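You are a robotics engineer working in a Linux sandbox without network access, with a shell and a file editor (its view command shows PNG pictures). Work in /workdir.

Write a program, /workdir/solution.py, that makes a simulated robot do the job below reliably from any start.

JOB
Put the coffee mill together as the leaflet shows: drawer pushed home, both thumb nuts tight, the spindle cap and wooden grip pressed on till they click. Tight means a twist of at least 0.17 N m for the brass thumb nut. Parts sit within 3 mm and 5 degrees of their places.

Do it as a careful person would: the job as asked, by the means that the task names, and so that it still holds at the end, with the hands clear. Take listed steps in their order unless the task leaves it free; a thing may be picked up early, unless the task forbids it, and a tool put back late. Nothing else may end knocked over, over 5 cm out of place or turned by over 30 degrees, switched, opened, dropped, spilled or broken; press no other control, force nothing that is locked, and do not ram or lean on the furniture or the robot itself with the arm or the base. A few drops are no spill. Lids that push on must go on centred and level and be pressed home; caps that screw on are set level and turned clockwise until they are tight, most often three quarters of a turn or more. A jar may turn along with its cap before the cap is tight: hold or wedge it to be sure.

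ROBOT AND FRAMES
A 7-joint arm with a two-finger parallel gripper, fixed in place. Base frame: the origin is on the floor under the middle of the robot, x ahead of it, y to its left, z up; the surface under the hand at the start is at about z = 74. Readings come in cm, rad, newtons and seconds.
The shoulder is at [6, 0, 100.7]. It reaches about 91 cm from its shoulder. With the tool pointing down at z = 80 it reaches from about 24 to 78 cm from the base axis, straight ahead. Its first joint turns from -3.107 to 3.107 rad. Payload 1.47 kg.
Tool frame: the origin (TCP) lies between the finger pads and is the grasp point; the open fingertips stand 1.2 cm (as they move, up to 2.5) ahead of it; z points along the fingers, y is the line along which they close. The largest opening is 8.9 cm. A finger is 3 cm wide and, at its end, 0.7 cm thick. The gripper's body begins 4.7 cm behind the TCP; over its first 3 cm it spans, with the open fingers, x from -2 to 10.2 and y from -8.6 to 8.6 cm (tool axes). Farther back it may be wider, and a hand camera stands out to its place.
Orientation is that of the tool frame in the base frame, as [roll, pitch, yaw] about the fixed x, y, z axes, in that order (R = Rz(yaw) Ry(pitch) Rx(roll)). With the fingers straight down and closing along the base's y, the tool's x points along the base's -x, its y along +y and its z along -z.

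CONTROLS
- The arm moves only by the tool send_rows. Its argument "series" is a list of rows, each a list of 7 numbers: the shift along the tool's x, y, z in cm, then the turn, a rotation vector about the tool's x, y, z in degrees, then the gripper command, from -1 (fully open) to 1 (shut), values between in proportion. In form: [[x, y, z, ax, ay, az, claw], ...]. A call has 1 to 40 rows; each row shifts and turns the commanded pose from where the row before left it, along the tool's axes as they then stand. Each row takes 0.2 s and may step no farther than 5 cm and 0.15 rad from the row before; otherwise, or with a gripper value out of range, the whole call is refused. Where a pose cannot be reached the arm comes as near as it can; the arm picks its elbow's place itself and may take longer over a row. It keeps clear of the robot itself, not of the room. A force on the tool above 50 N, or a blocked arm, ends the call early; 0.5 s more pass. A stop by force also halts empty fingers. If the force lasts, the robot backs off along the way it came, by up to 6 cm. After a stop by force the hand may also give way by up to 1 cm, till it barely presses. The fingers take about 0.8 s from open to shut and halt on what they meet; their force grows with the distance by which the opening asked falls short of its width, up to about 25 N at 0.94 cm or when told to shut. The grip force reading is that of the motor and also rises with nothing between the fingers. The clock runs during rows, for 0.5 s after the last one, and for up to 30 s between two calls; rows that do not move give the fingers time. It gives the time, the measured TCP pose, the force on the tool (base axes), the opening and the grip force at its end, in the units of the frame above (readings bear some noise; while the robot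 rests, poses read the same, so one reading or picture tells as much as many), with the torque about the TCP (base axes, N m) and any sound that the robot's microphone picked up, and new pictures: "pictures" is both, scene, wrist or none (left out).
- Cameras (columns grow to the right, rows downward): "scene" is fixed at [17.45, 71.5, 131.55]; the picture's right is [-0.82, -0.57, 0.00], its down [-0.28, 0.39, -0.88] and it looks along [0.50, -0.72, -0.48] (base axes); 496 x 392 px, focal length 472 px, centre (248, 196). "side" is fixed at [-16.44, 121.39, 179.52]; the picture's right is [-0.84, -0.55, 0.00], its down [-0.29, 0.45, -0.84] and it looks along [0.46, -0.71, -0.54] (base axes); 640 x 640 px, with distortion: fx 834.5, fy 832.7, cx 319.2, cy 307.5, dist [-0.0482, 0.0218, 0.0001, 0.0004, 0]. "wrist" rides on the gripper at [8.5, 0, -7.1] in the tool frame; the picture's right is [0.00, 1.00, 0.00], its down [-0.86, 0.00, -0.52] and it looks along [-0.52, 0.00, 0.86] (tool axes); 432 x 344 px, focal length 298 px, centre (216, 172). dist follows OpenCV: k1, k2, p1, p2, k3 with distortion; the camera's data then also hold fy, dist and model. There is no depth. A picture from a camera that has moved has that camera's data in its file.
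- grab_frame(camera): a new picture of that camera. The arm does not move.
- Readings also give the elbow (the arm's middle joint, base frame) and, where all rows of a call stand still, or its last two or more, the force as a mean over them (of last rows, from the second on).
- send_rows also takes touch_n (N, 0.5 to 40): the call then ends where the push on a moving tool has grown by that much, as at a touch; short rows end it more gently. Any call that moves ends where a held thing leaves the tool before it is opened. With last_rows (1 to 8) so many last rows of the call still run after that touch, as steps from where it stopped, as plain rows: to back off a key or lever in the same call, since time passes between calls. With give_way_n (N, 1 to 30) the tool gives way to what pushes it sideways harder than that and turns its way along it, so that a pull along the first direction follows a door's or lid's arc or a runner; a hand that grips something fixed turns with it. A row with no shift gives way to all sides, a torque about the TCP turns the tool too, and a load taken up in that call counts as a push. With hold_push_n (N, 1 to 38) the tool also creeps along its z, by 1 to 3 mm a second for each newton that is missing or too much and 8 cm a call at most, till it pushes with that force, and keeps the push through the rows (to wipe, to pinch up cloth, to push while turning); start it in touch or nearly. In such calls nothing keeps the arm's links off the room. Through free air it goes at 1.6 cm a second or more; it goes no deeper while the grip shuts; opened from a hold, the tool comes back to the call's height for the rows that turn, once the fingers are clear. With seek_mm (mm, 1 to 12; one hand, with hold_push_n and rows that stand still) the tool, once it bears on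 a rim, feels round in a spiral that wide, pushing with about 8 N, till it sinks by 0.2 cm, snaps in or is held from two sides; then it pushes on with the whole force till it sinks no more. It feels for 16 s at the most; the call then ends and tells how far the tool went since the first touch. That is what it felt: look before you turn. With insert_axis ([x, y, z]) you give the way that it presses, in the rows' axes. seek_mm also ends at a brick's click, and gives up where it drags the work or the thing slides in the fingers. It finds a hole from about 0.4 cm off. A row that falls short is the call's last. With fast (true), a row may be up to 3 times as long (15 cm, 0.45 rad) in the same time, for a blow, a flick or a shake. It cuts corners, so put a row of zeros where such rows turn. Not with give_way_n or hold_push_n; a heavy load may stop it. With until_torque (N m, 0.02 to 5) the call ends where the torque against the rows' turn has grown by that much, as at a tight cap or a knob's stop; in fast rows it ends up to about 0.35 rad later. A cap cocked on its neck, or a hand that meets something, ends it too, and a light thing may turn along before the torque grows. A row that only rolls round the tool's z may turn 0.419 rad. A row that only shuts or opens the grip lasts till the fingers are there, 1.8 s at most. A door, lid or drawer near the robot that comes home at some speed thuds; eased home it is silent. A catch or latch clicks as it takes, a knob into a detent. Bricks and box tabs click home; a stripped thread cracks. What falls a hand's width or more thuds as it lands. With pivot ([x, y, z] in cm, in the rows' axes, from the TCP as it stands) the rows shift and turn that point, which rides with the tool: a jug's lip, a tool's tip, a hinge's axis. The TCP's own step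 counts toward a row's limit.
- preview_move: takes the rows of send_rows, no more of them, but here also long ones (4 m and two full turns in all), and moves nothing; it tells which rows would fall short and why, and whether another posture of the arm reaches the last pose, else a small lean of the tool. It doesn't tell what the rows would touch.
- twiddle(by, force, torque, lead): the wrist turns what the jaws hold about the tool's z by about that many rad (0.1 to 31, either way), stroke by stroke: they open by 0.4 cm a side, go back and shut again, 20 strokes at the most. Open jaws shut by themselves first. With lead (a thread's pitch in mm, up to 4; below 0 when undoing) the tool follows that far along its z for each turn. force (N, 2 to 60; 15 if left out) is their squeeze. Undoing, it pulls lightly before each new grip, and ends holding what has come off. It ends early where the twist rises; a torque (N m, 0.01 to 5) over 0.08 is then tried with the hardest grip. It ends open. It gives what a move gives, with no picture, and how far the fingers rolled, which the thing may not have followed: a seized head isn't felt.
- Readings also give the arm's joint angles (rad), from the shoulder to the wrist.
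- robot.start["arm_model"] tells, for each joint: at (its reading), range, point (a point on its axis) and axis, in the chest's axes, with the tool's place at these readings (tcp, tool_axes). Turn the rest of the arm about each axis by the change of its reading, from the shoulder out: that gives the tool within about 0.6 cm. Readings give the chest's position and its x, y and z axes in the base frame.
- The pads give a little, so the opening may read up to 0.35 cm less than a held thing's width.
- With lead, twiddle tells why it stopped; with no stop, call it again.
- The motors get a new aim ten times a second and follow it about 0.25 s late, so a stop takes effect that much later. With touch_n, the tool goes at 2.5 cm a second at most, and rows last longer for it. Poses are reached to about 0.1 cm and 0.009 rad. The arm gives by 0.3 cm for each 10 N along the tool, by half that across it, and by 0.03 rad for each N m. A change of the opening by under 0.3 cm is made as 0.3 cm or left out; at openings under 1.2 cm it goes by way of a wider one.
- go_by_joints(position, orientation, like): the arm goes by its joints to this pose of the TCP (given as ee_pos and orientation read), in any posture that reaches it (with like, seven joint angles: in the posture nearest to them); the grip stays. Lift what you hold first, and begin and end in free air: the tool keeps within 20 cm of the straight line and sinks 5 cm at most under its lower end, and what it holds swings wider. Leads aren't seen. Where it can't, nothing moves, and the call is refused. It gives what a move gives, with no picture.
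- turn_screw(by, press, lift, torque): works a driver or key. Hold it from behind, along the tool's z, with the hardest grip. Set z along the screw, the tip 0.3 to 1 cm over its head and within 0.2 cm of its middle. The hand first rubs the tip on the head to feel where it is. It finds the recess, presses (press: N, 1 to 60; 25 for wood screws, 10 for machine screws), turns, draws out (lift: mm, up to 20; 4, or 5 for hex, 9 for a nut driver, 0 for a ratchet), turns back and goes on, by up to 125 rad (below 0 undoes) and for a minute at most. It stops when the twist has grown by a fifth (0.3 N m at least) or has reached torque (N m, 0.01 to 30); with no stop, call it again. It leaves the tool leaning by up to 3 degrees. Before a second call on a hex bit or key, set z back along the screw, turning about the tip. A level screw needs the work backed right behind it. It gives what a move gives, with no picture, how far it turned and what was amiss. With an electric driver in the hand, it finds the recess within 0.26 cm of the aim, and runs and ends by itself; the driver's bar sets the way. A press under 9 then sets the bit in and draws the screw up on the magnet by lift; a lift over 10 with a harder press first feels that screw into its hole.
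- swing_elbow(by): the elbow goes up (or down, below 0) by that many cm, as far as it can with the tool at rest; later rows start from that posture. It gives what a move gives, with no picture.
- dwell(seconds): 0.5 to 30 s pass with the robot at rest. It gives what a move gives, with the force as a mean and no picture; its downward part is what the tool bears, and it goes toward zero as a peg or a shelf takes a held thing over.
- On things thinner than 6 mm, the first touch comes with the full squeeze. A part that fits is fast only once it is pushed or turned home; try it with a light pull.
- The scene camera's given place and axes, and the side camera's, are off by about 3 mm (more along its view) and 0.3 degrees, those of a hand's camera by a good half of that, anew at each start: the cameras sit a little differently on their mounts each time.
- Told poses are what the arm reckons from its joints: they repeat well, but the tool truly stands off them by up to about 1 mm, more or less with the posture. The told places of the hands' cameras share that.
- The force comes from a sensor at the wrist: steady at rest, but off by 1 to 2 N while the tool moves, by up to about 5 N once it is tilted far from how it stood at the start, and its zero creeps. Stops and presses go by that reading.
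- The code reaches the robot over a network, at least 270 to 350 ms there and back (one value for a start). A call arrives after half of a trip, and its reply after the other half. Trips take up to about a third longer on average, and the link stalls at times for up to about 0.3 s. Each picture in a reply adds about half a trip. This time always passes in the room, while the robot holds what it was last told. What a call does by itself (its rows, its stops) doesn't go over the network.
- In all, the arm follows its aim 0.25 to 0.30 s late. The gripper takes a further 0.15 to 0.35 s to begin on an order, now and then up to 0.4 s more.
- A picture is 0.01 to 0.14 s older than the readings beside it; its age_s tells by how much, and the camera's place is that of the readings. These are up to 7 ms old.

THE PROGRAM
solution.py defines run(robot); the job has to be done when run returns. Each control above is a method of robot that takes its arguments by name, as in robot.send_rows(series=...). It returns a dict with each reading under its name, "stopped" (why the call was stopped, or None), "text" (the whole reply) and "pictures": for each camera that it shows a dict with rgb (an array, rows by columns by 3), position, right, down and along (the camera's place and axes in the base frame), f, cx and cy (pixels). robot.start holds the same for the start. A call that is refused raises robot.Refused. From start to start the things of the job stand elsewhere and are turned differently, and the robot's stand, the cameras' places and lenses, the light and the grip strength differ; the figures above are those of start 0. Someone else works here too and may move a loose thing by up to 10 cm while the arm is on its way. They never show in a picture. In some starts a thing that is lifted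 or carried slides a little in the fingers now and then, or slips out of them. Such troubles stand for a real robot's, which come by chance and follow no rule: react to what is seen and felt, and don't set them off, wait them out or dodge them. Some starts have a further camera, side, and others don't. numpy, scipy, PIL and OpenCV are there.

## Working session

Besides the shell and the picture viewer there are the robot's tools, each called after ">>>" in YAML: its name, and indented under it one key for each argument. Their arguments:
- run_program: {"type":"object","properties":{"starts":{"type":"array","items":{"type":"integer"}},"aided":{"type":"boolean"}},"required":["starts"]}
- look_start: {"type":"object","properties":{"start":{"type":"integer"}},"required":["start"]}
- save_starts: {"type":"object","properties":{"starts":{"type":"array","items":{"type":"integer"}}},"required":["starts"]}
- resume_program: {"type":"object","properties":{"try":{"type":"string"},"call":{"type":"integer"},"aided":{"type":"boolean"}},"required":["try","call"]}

Start 0 reads:
t: 0.0
ee_pos: [38.95, 5.59, 107.71]
orientation: [3.141, 0.0, -3.14]
contact_force: [0.0, 0.0, 0.0]
moment: [0.0, 0.0, 0.0]
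opening: 8.88
gripper_force: 0.0
joint angles: [1.426, -0.867, -0.792, 2.142, -0.578, 1.672, -2.361]
elbow: [6.81, -20.31, 122.5]
chest position: [0.0, 0.01, 100.7]
chest axes: [[1.0, 0.0004, 0.0], [-0.0004, 1.0, 0.0], [0.0, 0.0, 1.0]]
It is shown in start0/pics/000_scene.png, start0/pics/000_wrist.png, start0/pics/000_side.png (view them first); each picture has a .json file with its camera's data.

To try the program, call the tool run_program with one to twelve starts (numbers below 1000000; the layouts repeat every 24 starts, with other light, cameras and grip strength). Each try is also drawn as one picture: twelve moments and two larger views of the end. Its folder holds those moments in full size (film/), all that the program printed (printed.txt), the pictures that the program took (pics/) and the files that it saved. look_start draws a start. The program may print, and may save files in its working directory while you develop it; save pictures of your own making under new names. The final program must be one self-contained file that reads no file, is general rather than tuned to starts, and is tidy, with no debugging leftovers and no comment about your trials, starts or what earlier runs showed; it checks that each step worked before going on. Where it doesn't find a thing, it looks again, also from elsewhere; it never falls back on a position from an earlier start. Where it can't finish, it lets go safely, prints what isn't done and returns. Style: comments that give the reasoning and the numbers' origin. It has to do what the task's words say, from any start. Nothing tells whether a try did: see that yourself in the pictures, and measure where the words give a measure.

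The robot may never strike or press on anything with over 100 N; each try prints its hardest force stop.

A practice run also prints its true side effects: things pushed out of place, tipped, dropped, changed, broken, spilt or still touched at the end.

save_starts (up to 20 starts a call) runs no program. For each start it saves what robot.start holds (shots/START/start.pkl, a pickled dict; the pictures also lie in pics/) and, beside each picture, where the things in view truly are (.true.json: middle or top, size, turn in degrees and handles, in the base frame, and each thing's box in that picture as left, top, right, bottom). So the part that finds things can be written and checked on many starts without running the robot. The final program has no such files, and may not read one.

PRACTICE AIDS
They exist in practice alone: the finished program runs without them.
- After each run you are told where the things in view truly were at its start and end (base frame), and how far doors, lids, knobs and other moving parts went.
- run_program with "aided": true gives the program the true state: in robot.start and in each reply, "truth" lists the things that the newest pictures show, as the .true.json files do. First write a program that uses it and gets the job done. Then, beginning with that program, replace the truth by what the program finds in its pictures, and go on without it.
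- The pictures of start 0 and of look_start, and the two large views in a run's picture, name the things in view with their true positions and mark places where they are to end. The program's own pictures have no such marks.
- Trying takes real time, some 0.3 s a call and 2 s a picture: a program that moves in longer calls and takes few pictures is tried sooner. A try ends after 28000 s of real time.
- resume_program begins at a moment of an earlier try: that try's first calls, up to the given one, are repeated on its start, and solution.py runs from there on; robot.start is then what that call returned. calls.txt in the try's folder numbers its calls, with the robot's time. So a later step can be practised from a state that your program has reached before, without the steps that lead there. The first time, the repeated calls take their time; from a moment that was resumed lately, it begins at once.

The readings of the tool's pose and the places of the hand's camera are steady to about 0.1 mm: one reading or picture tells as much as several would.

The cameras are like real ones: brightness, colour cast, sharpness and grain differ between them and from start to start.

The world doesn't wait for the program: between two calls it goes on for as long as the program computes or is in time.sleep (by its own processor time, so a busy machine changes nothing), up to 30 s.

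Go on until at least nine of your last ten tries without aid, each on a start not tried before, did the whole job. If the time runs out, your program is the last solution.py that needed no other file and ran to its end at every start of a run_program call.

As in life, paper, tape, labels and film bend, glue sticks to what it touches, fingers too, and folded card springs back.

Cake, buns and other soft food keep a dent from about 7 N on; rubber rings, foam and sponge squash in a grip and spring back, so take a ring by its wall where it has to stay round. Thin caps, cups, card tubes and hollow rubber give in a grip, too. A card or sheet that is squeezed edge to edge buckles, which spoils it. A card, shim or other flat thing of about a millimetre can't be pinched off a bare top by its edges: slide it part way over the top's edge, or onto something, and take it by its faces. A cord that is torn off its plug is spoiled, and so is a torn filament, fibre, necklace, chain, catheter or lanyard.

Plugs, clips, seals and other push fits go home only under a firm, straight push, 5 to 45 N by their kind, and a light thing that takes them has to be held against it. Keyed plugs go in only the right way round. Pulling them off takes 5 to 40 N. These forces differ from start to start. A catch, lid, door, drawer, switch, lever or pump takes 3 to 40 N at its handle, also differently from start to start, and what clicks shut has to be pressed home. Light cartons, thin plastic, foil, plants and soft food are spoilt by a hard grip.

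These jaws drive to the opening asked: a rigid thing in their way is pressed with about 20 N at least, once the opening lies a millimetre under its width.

```bash
cd /workdir; ls -laR . | head -50; cat start0/pics/*.json
```

```text
.:
total 16
drwxr-xr-x  4 agent agent 4096 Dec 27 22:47 .
drwxr-xr-x 22 root  root  4096 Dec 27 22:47 ..
drwxr-xr-x  2 agent agent 4096 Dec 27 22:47 pics
drwxr-xr-x  3 agent agent 4096 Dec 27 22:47 start0

./pics:
total 8
drwxr-xr-x 2 agent agent 4096 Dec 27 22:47 .
drwxr-xr-x 4 agent agent 4096 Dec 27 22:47 ..

./start0:
total 12
drwxr-xr-x 3 agent agent 4096 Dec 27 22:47 .
drwxr-xr-x 4 agent agent 4096 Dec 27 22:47 ..
drwxr-xr-x 2 agent agent 4096 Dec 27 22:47 pics

./start0/pics:
total 1068
drwxr-xr-x 2 agent agent   4096 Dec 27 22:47 .
drwxr-xr-x 3 agent agent   4096 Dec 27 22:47 ..
-rw-r--r-- 1 agent agent    196 Jan  1  1970 000_scene.json
-rw-r--r-- 1 agent agent 303093 Jan  1  1970 000_scene.png
-rw-r--r-- 1 agent agent    277 Jan  1  1970 000_side.json
-rw-r--r-- 1 agent agent 591734 Jan  1  1970 000_side.png
-rw-r--r-- 1 agent agent    191 Jan  1  1970 000_wrist.json
-rw-r--r-- 1 agent agent 173275 Jan  1  1970 000_wrist.png
{"position": [17.45, 71.5, 131.55], "right": [-0.8184, -0.5747, 0.0], "down": [-0.2766, 0.3939, -0.8766], "along": [0.5037, -0.7174, -0.4813], "f": 471.6, "cx": 248.0, "cy": 196.0, "age_s": 0.029}{"position": [-16.44, 121.39, 179.52], "right": [-0.8366, -0.5478, 0.0], "down": [-0.2948, 0.4502, -0.8429], "along": [0.4617, -0.7051, -0.5381], "f": 834.5, "cx": 319.2, "cy": 307.5, "fy": 832.7, "dist": [-0.0482, 0.0218, 0.0001, 0.0004, 0], "model": "radial", "age_s": 0.023}{"position": [30.44, 5.57, 114.7], "right": [-0.0026, 1.0, 0.0014], "down": [0.8559, 0.0014, 0.5171], "along": [0.5171, 0.0024, -0.8559], "f": 298.1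, "cx": 216.0, "cy": 172.0, "age_s": 0.034}
```

View /workdir/start0/pics/000_scene.png

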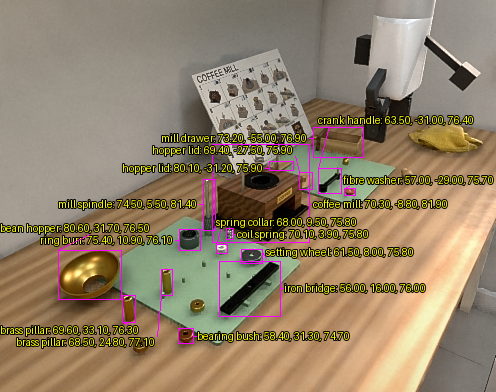

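View /workdir/start0/pics/000_wrist.png

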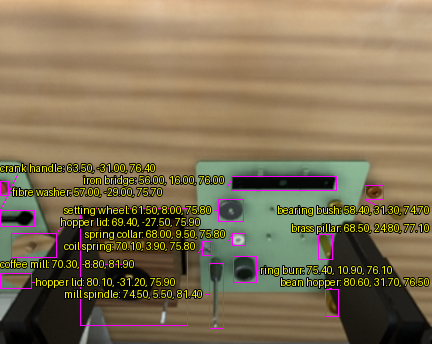

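View /workdir/start0/pics/000_side.png

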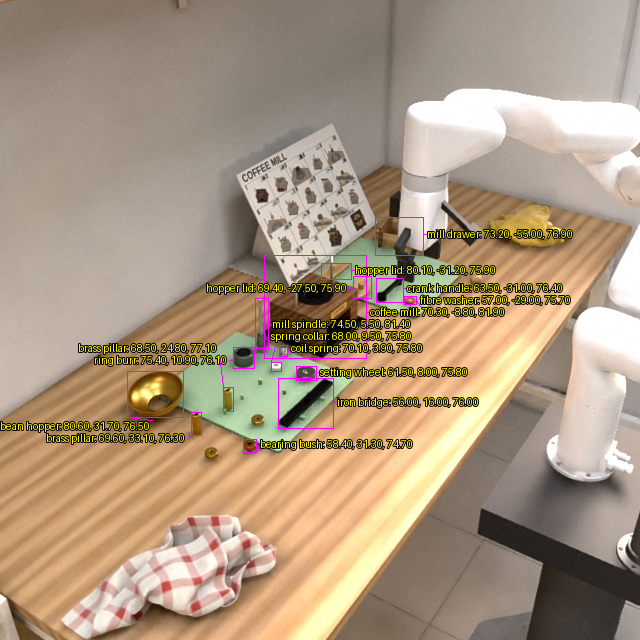

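>>> save_starts:
  starts: [0,1,2,3,4,5,6,7,8,9,10,11,12,13,14,15,16,17,18,19]

```text
shots/0: start.pkl, pics/000_scene.true.json, pics/000_wrist.true.json, pics/000_side.true.json
shots/1: start.pkl, pics/000_scene.true.json, pics/000_wrist.true.json, pics/000_side.true.json
shots/2: start.pkl, pics/000_scene.true.json, pics/000_wrist.true.json, pics/000_side.true.json
shots/3: start.pkl, pics/000_scene.true.json, pics/000_wrist.true.json, pics/000_side.true.json
shots/4: start.pkl, pics/000_scene.true.json, pics/000_wrist.true.json, pics/000_side.true.json
shots/5: start.pkl, pics/000_scene.true.json, pics/000_wrist.true.json, pics/000_side.true.json
shots/6: start.pkl, pics/000_scene.true.json, pics/000_wrist.true.json, pics/000_side.true.json
shots/7: start.pkl, pics/000_scene.true.json, pics/000_wrist.true.json, pics/000_side.true.json
shots/8: start.pkl, pics/000_scene.true.json, pics/000_wrist.true.json, pics/000_side.true.json
shots/9: start.pkl, pics/000_scene.true.json, pics/000_wrist.true.json, pics/000_side.true.json
shots/10: start.pkl, pics/000_scene.true.json, pics/000_wrist.true.json, pics/000_side.true.json
shots/11: start.pkl, pics/000_scene.true.json, pics/000_wrist.true.json, pics/000_side.true.json
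shots/12: start.pkl, pics/000_scene.true.json, pics/000_wrist.true.json, pics/000_side.true.json
shots/13: start.pkl, pics/000_scene.true.json, pics/000_wrist.true.json, pics/000_side.true.json
shots/14: start.pkl, pics/000_scene.true.json, pics/000_wrist.true.json, pics/000_side.true.json
shots/15: start.pkl, pics/000_scene.true.json, pics/000_wrist.true.json, pics/000_side.true.json
shots/16: start.pkl, pics/000_scene.true.json, pics/000_wrist.true.json, pics/000_side.true.json
shots/17: start.pkl, pics/000_scene.true.json, pics/000_wrist.true.json, pics/000_side.true.json
shots/18: start.pkl, pics/000_scene.true.json, pics/000_wrist.true.json, pics/000_side.true.json
shots/19: start.pkl, pics/000_scene.true.json, pics/000_wrist.true.json, pics/000_side.true.json
```

```bash
cd /workdir; nproc; free -g; python3 -V; python3 -c "import cv2, scipy, numpy; print(cv2.__version__, scipy.__version__, numpy.__version__)"; pip list 2>/dev/null | head -60; which gcc g++ cc
```

```text
2
               total        used        free      shared  buff/cache   available
Mem:               3           0           3           0           0           3
Swap:              0           0           0
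Python 3.13.15
4.12.0 1.16.1 2.3.5which: no gcc in (/usr/local/sbin:/usr/local/bin:/usr/sbin:/usr/bin:/sbin:/bin)
which: no g++ in (/usr/local/sbin:/usr/local/bin:/usr/sbin:/usr/bin:/sbin:/bin)
which: no cc in (/usr/local/sbin:/usr/local/bin:/usr/sbin:/usr/bin:/sbin:/bin)
```

```bash
cd /workdir; ls -la shots/0 shots/0/pics; cat shots/0/pics/000_scene.true.json; echo; python3 -c "
import pickle
d=pickle.load(open('shots/0/start.pkl','rb'))
for k,v in d.items():
    if k=='pictures':
        for c,p in v.items(): print(c,{a:(b.shape if hasattr(b,'shape') and b.ndim>1 else b) for a,b in p.items()})
    else: print(k,v)
"
```

```text
shots/0:
total 2224
drwxr-xr-x  3 agent agent    4096 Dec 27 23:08 .
drwxr-xr-x 22 agent agent    4096 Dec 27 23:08 ..
drwxr-xr-x  2 agent agent    4096 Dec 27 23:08 pics
-rw-r--r--  1 agent agent 2261079 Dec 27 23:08 start.pkl

shots/0/pics:
total 1056
drwxr-xr-x 2 agent agent   4096 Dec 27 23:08 .
drwxr-xr-x 3 agent agent   4096 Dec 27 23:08 ..
-rw-r--r-- 1 agent agent    196 Jan  1  1970 000_scene.json
-rw-r--r-- 1 agent agent 288898 Jan  1  1970 000_scene.png
-rw-r--r-- 1 agent agent   2637 Jan  1  1970 000_scene.true.json
-rw-r--r-- 1 agent agent    277 Jan  1  1970 000_side.json
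-rw-r--r-- 1 agent agent 590522 Jan  1  1970 000_side.png
-rw-r--r-- 1 agent agent   2638 Jan  1  1970 000_side.true.json
-rw-r--r-- 1 agent agent    191 Jan  1  1970 000_wrist.json
-rw-r--r-- 1 agent agent 160885 Jan  1  1970 000_wrist.png
-rw-r--r-- 1 agent agent   2567 Jan  1  1970 000_wrist.true.json
{"time_s": 0.0, "things": [{"name": "coffee mill", "centre": [70.3, -8.8, 81.9], "size": [17.6, 16.0, 15.9], "yaw": -91.0, "tilt": 0, "foot_top_z": [74.0, 89.9], "box": [212, 144, 309, 242]}, {"name": "ring burr", "centre": [75.4, 10.9, 76.1], "size": [4.2, 4.2, 2.6], "yaw": 180.0, "tilt": 0, "foot_top_z": [74.8, 77.4], "box": [179, 229, 200, 250]}, {"name": "mill spindle", "centre": [74.5, 5.5, 81.4], "size": [2.6, 2.6, 13.3], "yaw": -90.0, "tilt": 0, "foot_top_z": [74.8, 88.1], "box": [203, 179, 215, 230]}, {"name": "coil spring", "centre": [70.1, 3.9, 75.8], "size": [1.6, 1.6, 2.0], "yaw": 165.0, "tilt": 0, "foot_top_z": [74.8, 76.8], "box": [226, 228, 233, 239]}, {"name": "spring collar", "centre": [68.0, 9.5, 75.8], "size": [2.2, 2.2, 0.8], "yaw": -90.0, "tilt": 0, "foot_top_z": [75.4, 76.2], "box": [216, 244, 227, 253]}, {"name": "bean hopper", "centre": [80.6, 31.7, 76.5], "size": [11.1, 11.1, 4.2], "yaw": -128.0, "tilt": 11, "foot_top_z": [73.1, 80.0], "box": [58, 250, 121, 299]}, {"name": "brass pillar", "centre": [69.6, 33.1, 76.3], "size": [1.6, 1.6, 4.7], "yaw": 31.0, "tilt": 0, "foot_top_z": [74.0, 78.7], "box": [122, 295, 135, 322]}, {"name": "hopper lid", "centre": [80.1, -31.2, 75.9], "size": [10.9, 4.4, 2.3], "yaw": -90.0, "tilt": 0, "foot_top_z": [74.8, 77.1], "box": [269, 161, 293, 170]}, {"name": "brass pillar", "centre": [68.5, 24.8, 77.1], "size": [1.6, 1.6, 4.7], "yaw": -10.0, "tilt": 0, "foot_top_z": [74.8, 79.5], "box": [161, 269, 172, 295]}, {"name":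 "hopper lid", "centre": [69.4, -27.5, 75.9], "size": [10.9, 4.4, 2.3], "yaw": 105.0, "tilt": 0, "foot_top_z": [74.8, 77.1], "box": [299, 172, 312, 189]}, {"name": "iron bridge", "centre": [56.0, 16.0, 76.0], "size": [16.0, 2.2, 0.8], "yaw": -90.0, "tilt": 0, "foot_top_z": [75.6, 76.4], "box": [219, 261, 280, 316]}, {"name": "bearing bush", "centre": [58.4, 31.3, 74.7], "size": [2.4, 2.4, 1.5], "yaw": 79.0, "tilt": 0, "foot_top_z": [74.0, 75.5], "box": [178, 328, 193, 343]}, {"name": "setting wheel", "centre": [61.5, 8.0, 75.8], "size": [4.0, 4.0, 0.8], "yaw": -90.0, "tilt": 0, "foot_top_z": [75.4, 76.2], "box": [241, 249, 262, 263]}, {"name": "fibre washer", "centre": [57.0, -29.0, 75.7], "size": [2.8, 2.8, 0.4], "yaw": -90.0, "tilt": 0, "foot_top_z": [75.5, 75.9], "box": [344, 188, 355, 195]}, {"name": "crank handle", "centre": [63.5, -31.0, 76.4], "size": [10.5, 2.4, 3.2], "yaw": -90.0, "tilt": 0, "foot_top_z": [74.8, 78.0], "box": [318, 168, 341, 193]}, {"name": "mill drawer", "centre": [73.2, -55.0, 76.9], "size": [10.8, 14.5, 4.8], "yaw": 104.0, "tilt": 5, "foot_top_z": [73.9, 79.9], "box": [313, 127, 363, 157]}]}
stopped None
text t: 0.0
ee_pos: [38.95, 5.59, 107.71]
orientation: [3.141, 0.0, -3.14]
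contact_force: [0.0, 0.0, 0.0]
moment: [0.0, 0.0, 0.0]
opening: 8.88
gripper_force: 0.0
joint angles: [1.426, -0.867, -0.792, 2.142, -0.578, 1.672, -2.361]
elbow: [6.81, -20.31, 122.5]
chest position: [0.0, 0.01, 100.7]
chest axes: [[1.0, 0.0004, 0.0], [-0.0004, 1.0, 0.0], [0.0, 0.0, 1.0]]
t 0.0
ee_pos [38.95, 5.59, 107.71]
orientation [3.141, 0.0, -3.14]
contact_force [0.0, 0.0, 0.0]
moment [0.0, 0.0, 0.0]
opening 8.88
gripper_force 0.0
joint angles [1.426, -0.867, -0.792, 2.142, -0.578, 1.672, -2.361]
elbow [6.81, -20.31, 122.5]
chest position [0.0, 0.01, 100.7]
chest axes [[1.0, 0.0004, 0.0], [-0.0004, 1.0, 0.0], [0.0, 0.0, 1.0]]
scene {'position': array([ 17.45,  71.5 , 131.55]), 'right': array([-0.8184, -0.5747,  0.    ]), 'down': array([-0.2766,  0.3939, -0.8766]), 'along': array([ 0.5037, -0.7174, -0.4813]), 'f': 471.6, 'cx': 248.0, 'cy': 196.0, 'age_s': 0.029, 'rgb': (392, 496, 3)}
wrist {'position': array([ 30.44,   5.57, 114.7 ]), 'right': array([-0.0026,  1.    ,  0.0014]), 'down': array([0.8559, 0.0014, 0.5171]), 'along': array([ 0.5171,  0.0024, -0.8559]), 'f': 298.1, 'cx': 216.0, 'cy': 172.0, 'age_s': 0.034, 'rgb': (344, 432, 3)}
side {'position': array([-16.44, 121.39, 179.52]), 'right': array([-0.8366, -0.5478,  0.    ]), 'down': array([-0.2948,  0.4502, -0.8429]), 'along': array([ 0.4617, -0.7051, -0.5381]), 'f': 834.5, 'cx': 319.2, 'cy': 307.5, 'fy': 832.7, 'dist': array([-0.0482,  0.0218,  0.0001,  0.0004,  0.    ]), 'model': 'radial', 'age_s': 0.023, 'rgb': (640, 640, 3)}
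arm_model {'at': [1.42611, -0.86656, -0.79238, 2.14187, -0.57701, 1.67133, -2.36195], 'range': [[-3.05433, 3.05433], [-2.02458, 2.05949], [-3.05433, 3.05433], [-0.05236, 3.15905], [-3.05433, 3.05433], [-1.65806, 3.10669], [-3.05433, 3.05433]], 'point': [[6.0, 0.0, 0.0], [6.0, 0.0, 0.0], [2.78, -22.1, 18.97], [6.82, -20.27, 21.78], [33.56, 0.23, 31.68], [33.56, 0.23, 31.68], [38.96, 5.58, 21.98]], 'axis': [[0.0, 0.0, 1.0], [-0.9896, 0.1441, 0.0], [-0.1098, -0.7542, 0.6474], [-0.6285, 0.5573, 0.5426], [0.7072, 0.6999, 0.1003], [-0.7034, 0.7108, -0.0002], [0.0001, -0.0002, -1.0]], 'slides': [False, False, False, False, False, False, False], 'tcp': [38.96, 5.58, 7.0], 'tool_axes': [[-1.0, -0.0006, -0.0001], [-0.0006, 1.0, -0.0002], [0.0001, -0.0002, -1.0]]}
```

View /workdir/shots/0/pics/000_side.png

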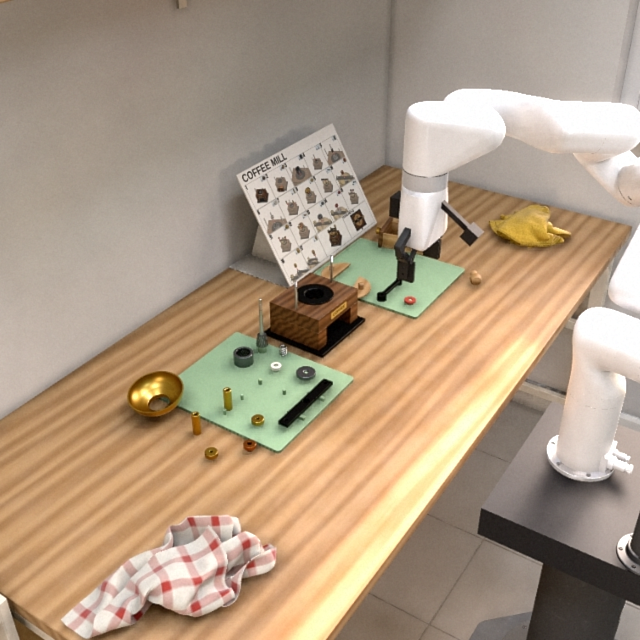

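```bash
cd /workdir; mkdir -p tmp; cat > tmp/mont.py <<'E'
import cv2,numpy as np,sys,os
ims=[]
for s in range(20):
    im=cv2.imread(f'shots/{s}/pics/000_scene.png')
    cv2.putText(im,str(s),(5,25),0,1,(0,0,255),2)
    ims.append(cv2.resize(im,(496,392)))
for k in range(2):
    sub=ims[k*12:(k+1)*12]
    while len(sub)<12: sub.append(np.zeros_like(ims[0]))
    cv2.imwrite(f'tmp/m{k}.png',np.vstack([np.hstack(sub[i*4:i*4+4]) for i in range(3)]))
E
python3 tmp/mont.py; python3 -c "
import json,glob
for s in range(20):
    T={}
    for f in glob.glob(f'shots/{s}/pics/*.true.json'):
        for t in json.load(open(f))['things']:
            T[(t['name'],tuple(t['centre']))]=t
    print('start',s,len(T))
    if s<5:
      for k,t in sorted(T.items()): print('   ',t['name'],t['centre'],t['size'],t['yaw'],t['tilt'],t['foot_top_z'],{a:b for a,b in t.items() if a not in ('name','centre','size','yaw','tilt','foot_top_z','box')})
"
```

```text
start 0 16
    bean hopper [80.6, 31.7, 76.5] [11.1, 11.1, 4.2] -128.0 11 [73.1, 80.0] {}
    bearing bush [58.4, 31.3, 74.7] [2.4, 2.4, 1.5] 79.0 0 [74.0, 75.5] {}
    brass pillar [68.5, 24.8, 77.1] [1.6, 1.6, 4.7] -10.0 0 [74.8, 79.5] {}
    brass pillar [69.6, 33.1, 76.3] [1.6, 1.6, 4.7] 31.0 0 [74.0, 78.7] {}
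    coffee mill [70.3, -8.8, 81.9] [17.6, 16.0, 15.9] -91.0 0 [74.0, 89.9] {}
    coil spring [70.1, 3.9, 75.8] [1.6, 1.6, 2.0] 165.0 0 [74.8, 76.8] {}
    crank handle [63.5, -31.0, 76.4] [10.5, 2.4, 3.2] -90.0 0 [74.8, 78.0] {}
    fibre washer [57.0, -29.0, 75.7] [2.8, 2.8, 0.4] -90.0 0 [75.5, 75.9] {}
    hopper lid [69.4, -27.5, 75.9] [10.9, 4.4, 2.3] 105.0 0 [74.8, 77.1] {}
    hopper lid [80.1, -31.2, 75.9] [10.9, 4.4, 2.3] -90.0 0 [74.8, 77.1] {}
    iron bridge [56.0, 16.0, 76.0] [16.0, 2.2, 0.8] -90.0 0 [75.6, 76.4] {}
    mill drawer [73.2, -55.0, 76.9] [10.8, 14.5, 4.8] 104.0 5 [73.9, 79.9] {}
    mill spindle [74.5, 5.5, 81.4] [2.6, 2.6, 13.3] -90.0 0 [74.8, 88.1] {}
    ring burr [75.4, 10.9, 76.1] [4.2, 4.2, 2.6] 180.0 0 [74.8, 77.4] {}
    setting wheel [61.5, 8.0, 75.8] [4.0, 4.0, 0.8] -90.0 0 [75.4, 76.2] {}
    spring collar [68.0, 9.5, 75.8] [2.2, 2.2, 0.8] -90.0 0 [75.4, 76.2] {}
start 1 16
    bean hopper [71.5, 41.1, 76.6] [11.1, 11.1, 4.2] -82.0 12 [73.2, 80.0] {}
    bearing bush [59.8, 44.0, 74.7] [2.4, 2.4, 1.5] 110.0 0 [74.0, 75.5] {}
    brass pillar [62.5, 8.8, 76.3] [1.6, 1.6, 4.7] -126.0 0 [74.0, 78.7] {}
    brass pillar [70.0, 28.4, 77.1] [1.6, 1.6, 4.7] 61.0 0 [74.8, 79.5] {}
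    coffee mill [67.5, -3.1, 81.9] [17.6, 16.0, 15.9] 87.0 0 [74.0, 89.9] {}
    coil spring [70.6, 9.8, 75.0] [1.6, 1.6, 2.0] 24.0 0 [74.0, 76.0] {}
    crank handle [58.5, -21.0, 76.4] [10.5, 2.4, 3.2] -90.0 0 [74.8, 78.0] {}
    fibre washer [52.0, -19.0, 75.7] [2.8, 2.8, 0.4] -90.0 0 [75.5, 75.9] {}
    hopper lid [67.3, -21.2, 75.9] [10.9, 4.4, 2.3] -90.0 0 [74.8, 77.1] {}
    hopper lid [75.1, -21.2, 75.9] [10.9, 4.4, 2.3] -90.0 0 [74.8, 77.1] {}
    iron bridge [51.0, 26.0, 76.0] [16.0, 2.2, 0.8] -90.0 0 [75.6, 76.4] {}
    mill drawer [68.7, -42.9, 77.0] [10.8, 14.5, 4.8] -2.0 7 [73.7, 80.3] {}
    mill spindle [69.5, 15.5, 81.4] [2.6, 2.6, 13.3] -90.0 0 [74.8, 88.1] {}
    ring burr [71.9, 21.6, 76.1] [4.2, 4.2, 2.6] 140.0 0 [74.8, 77.4] {}
    setting wheel [56.5, 18.0, 75.8] [4.0, 4.0, 0.8] -90.0 0 [75.4, 76.2] {}
    spring collar [63.0, 19.5, 75.8] [2.2, 2.2, 0.8] -90.0 0 [75.4, 76.2] {}
start 2 16
    bean hopper [82.0, 31.4, 76.9] [11.1, 11.1, 4.2] -6.0 0 [74.8, 79.0] {}
    bearing bush [59.8, 32.2, 75.5] [2.4, 2.4, 1.5] 39.0 0 [74.8, 76.3] {}
    brass pillar [66.9, 8.9, 77.1] [1.6, 1.6, 4.7] 108.0 0 [74.8, 79.5] {}
    brass pillar [69.9, 41.5, 76.3] [1.6, 1.6, 4.7] -94.0 0 [74.0, 78.7] {}
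    coffee mill [70.5, -8.4, 81.9] [17.6, 16.0, 15.9] -90.0 0 [74.0, 89.9] {}
    coil spring [67.7, 23.1, 75.8] [1.6, 1.6, 2.0] 31.0 0 [74.8, 76.8] {}
    crank handle [63.5, -26.0, 76.4] [10.5, 2.4, 3.2] -90.0 0 [74.8, 78.0] {}
    fibre washer [57.0, -24.0, 75.7] [2.8, 2.8, 0.4] -90.0 0 [75.5, 75.9] {}
    hopper lid [72.3, -26.2, 75.9] [10.9, 4.4, 2.3] -90.0 0 [74.8, 77.1] {}
    hopper lid [80.1, -26.2, 75.9] [10.9, 4.4, 2.3] -90.0 0 [74.8, 77.1] {}
    iron bridge [56.0, 21.0, 76.0] [16.0, 2.2, 0.8] -90.0 0 [75.6, 76.4] {}
    mill drawer [69.8, -43.3, 77.2] [10.8, 14.5, 4.8] 98.0 0 [74.8, 79.6] {}
    mill spindle [74.5, 10.5, 81.4] [2.6, 2.6, 13.3] -90.0 0 [74.8, 88.1] {}
    ring burr [77.0, 19.3, 76.1] [4.2, 4.2, 2.6] -95.0 0 [74.8, 77.4] {}
    setting wheel [61.5, 13.0, 75.8] [4.0, 4.0, 0.8] -90.0 0 [75.4, 76.2] {}
    spring collar [68.0, 14.5, 75.8] [2.2, 2.2, 0.8] -90.0 0 [75.4, 76.2] {}
start 3 16
    bean hopper [76.3, 31.8, 76.9] [11.1, 11.1, 4.2] 92.0 0 [74.8, 79.0] {}
    bearing bush [55.2, 39.8, 74.7] [2.4, 2.4, 1.5] -72.0 0 [74.0, 75.5] {}
    brass pillar [70.8, 16.9, 77.1] [1.6, 1.6, 4.7] 96.0 0 [74.8, 79.5] {}
    brass pillar [77.1, 16.9, 77.1] [1.6, 1.6, 4.7] 162.0 0 [74.8, 79.5] {}
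    coffee mill [68.3, -5.2, 81.9] [17.6, 16.0, 15.9] 90.0 0 [74.0, 89.9] {}
    coil spring [65.7, 33.5, 75.8] [1.6, 1.6, 2.0] 147.0 0 [74.8, 76.8] {}
    crank handle [58.5, -26.0, 76.4] [10.5, 2.4, 3.2] -90.0 0 [74.8, 78.0] {}
    fibre washer [52.0, -24.0, 75.7] [2.8, 2.8, 0.4] -90.0 0 [75.5, 75.9] {}
    hopper lid [65.0, -22.0, 75.9] [10.9, 4.4, 2.3] -93.0 0 [74.8, 77.1] {}
    hopper lid [75.1, -26.2, 75.9] [10.9, 4.4, 2.3] -90.0 0 [74.8, 77.1] {}
    iron bridge [51.0, 21.0, 76.0] [16.0, 2.2, 0.8] -90.0 0 [75.6, 76.4] {}
    mill drawer [58.1, -48.5, 77.0] [10.8, 14.5, 4.8] -82.0 6 [74.0, 80.0] {}
    mill spindle [69.5, 10.5, 81.4] [2.6, 2.6, 13.3] -90.0 0 [74.8, 88.1] {}
    ring burr [61.7, 40.9, 75.3] [4.2, 4.2, 2.6] 7.0 0 [74.0, 76.6] {}
    setting wheel [56.5, 13.0, 75.8] [4.0, 4.0, 0.8] -90.0 0 [75.4, 76.2] {}
    spring collar [63.0, 14.5, 75.8] [2.2, 2.2, 0.8] -90.0 0 [75.4, 76.2] {}
start 4 16
    bean hopper [70.8, 15.5, 76.9] [11.1, 11.1, 4.2] -72.0 0 [74.8, 79.0] {}
    bearing bush [56.6, 15.4, 75.5] [2.4, 2.4, 1.5] 129.0 0 [74.8, 76.3] {}
    brass pillar [61.5, 1.0, 77.1] [1.6, 1.6, 4.7] -67.0 0 [74.8, 79.5] {}
    brass pillar [61.9, 28.1, 74.8] [1.6, 1.6, 4.7] -180.0 90 [73.8, 75.7] {}
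    coffee mill [59.0, -15.0, 81.9] [17.6, 16.0, 15.9] 173.0 0 [74.0, 89.9] {}
    coil spring [74.6, -0.6, 75.8] [1.6, 1.6, 2.0] 63.0 0 [74.8, 76.8] {}
    crank handle [58.5, -36.0, 76.4] [10.5, 2.4, 3.2] -90.0 0 [74.8, 78.0] {}
    fibre washer [52.0, -34.0, 75.7] [2.8, 2.8, 0.4] -90.0 0 [75.5, 75.9] {}
    hopper lid [67.3, -36.2, 75.9] [10.9, 4.4, 2.3] -90.0 0 [74.8, 77.1] {}
    hopper lid [75.1, -36.2, 75.9] [10.9, 4.4, 2.3] -90.0 0 [74.8, 77.1] {}
    iron bridge [51.0, 11.0, 76.0] [16.0, 2.2, 0.8] -90.0 0 [75.6, 76.4] {}
    mill drawer [64.0, -54.3, 77.2] [10.8, 14.5, 4.8] 115.0 0 [74.8, 79.6] {}
    mill spindle [69.5, 0.5, 81.4] [2.6, 2.6, 13.3] -90.0 0 [74.8, 88.1] {}
    ring burr [81.5, 22.2, 75.3] [4.2, 4.2, 2.6] 179.0 0 [74.0, 76.6] {}
    setting wheel [56.5, 3.0, 75.8] [4.0, 4.0, 0.8] -90.0 0 [75.4, 76.2] {}
    spring collar [63.0, 4.5, 75.8] [2.2, 2.2, 0.8] -90.0 0 [75.4, 76.2] {}
start 5 16
start 6 16
start 7 16
start 8 16
start 9 16
start 10 16
start 11 16
start 12 16
start 13 16
start 14 16
start 15 16
start 16 16
start 17 16
start 18 16
start 19 16
```

View /workdir/tmp/m0.png

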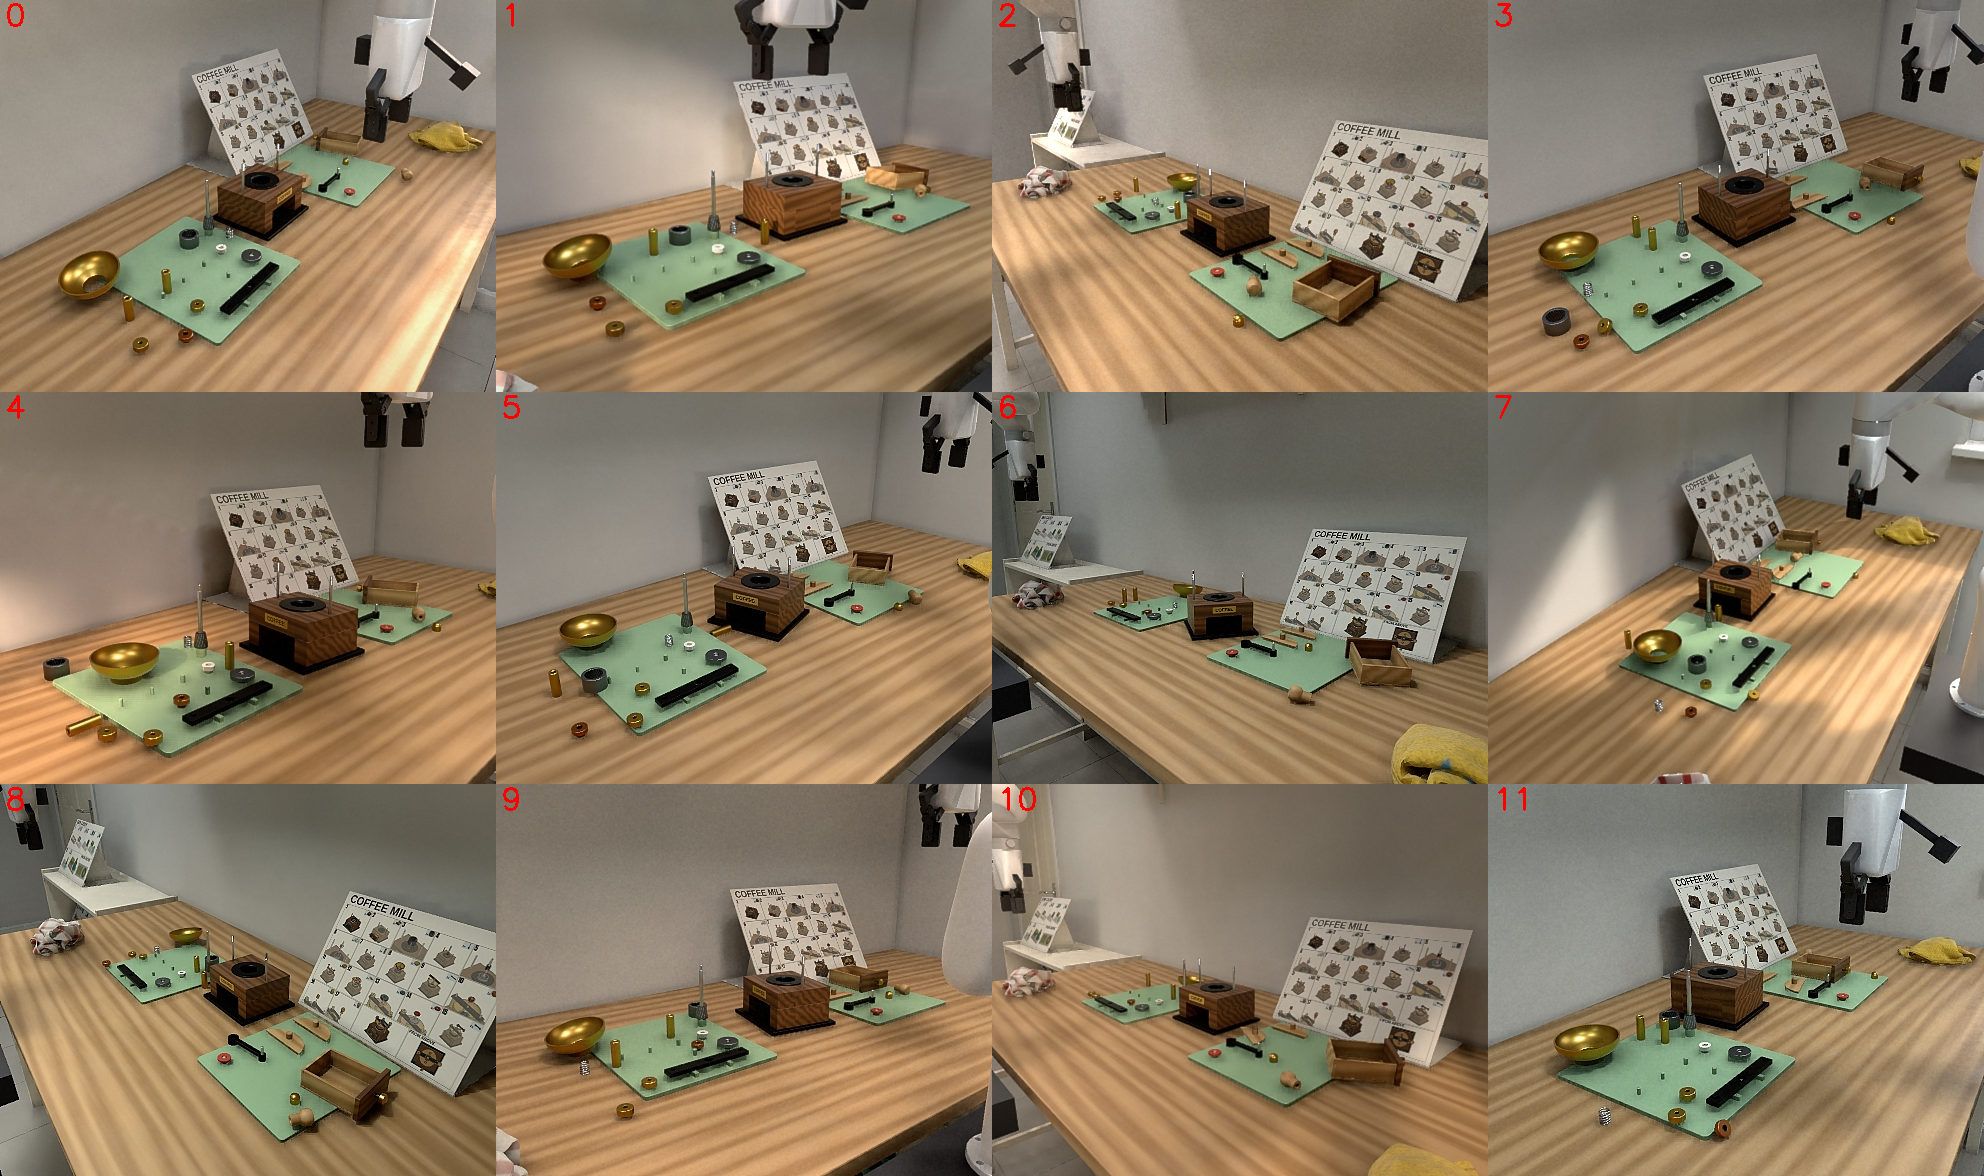

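>>> save_starts:
  starts: [20,21,22,23,24,25,26,27,48,49,50,51]

```text
shots/20: start.pkl, pics/000_scene.true.json, pics/000_wrist.true.json, pics/000_side.true.json
shots/21: start.pkl, pics/000_scene.true.json, pics/000_wrist.true.json, pics/000_side.true.json
shots/22: start.pkl, pics/000_scene.true.json, pics/000_wrist.true.json, pics/000_side.true.json
shots/23: start.pkl, pics/000_scene.true.json, pics/000_wrist.true.json, pics/000_side.true.json
shots/24: start.pkl, pics/000_scene.true.json, pics/000_wrist.true.json, pics/000_side.true.json
shots/25: start.pkl, pics/000_scene.true.json, pics/000_wrist.true.json, pics/000_side.true.json
shots/26: start.pkl, pics/000_scene.true.json, pics/000_wrist.true.json, pics/000_side.true.json
shots/27: start.pkl, pics/000_scene.true.json, pics/000_wrist.true.json, pics/000_side.true.json
shots/48: start.pkl, pics/000_scene.true.json, pics/000_wrist.true.json, pics/000_side.true.json
shots/49: start.pkl, pics/000_scene.true.json, pics/000_wrist.true.json, pics/000_side.true.json
shots/50: start.pkl, pics/000_scene.true.json, pics/000_wrist.true.json, pics/000_side.true.json
shots/51: start.pkl, pics/000_scene.true.json, pics/000_wrist.true.json, pics/000_side.true.json
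```

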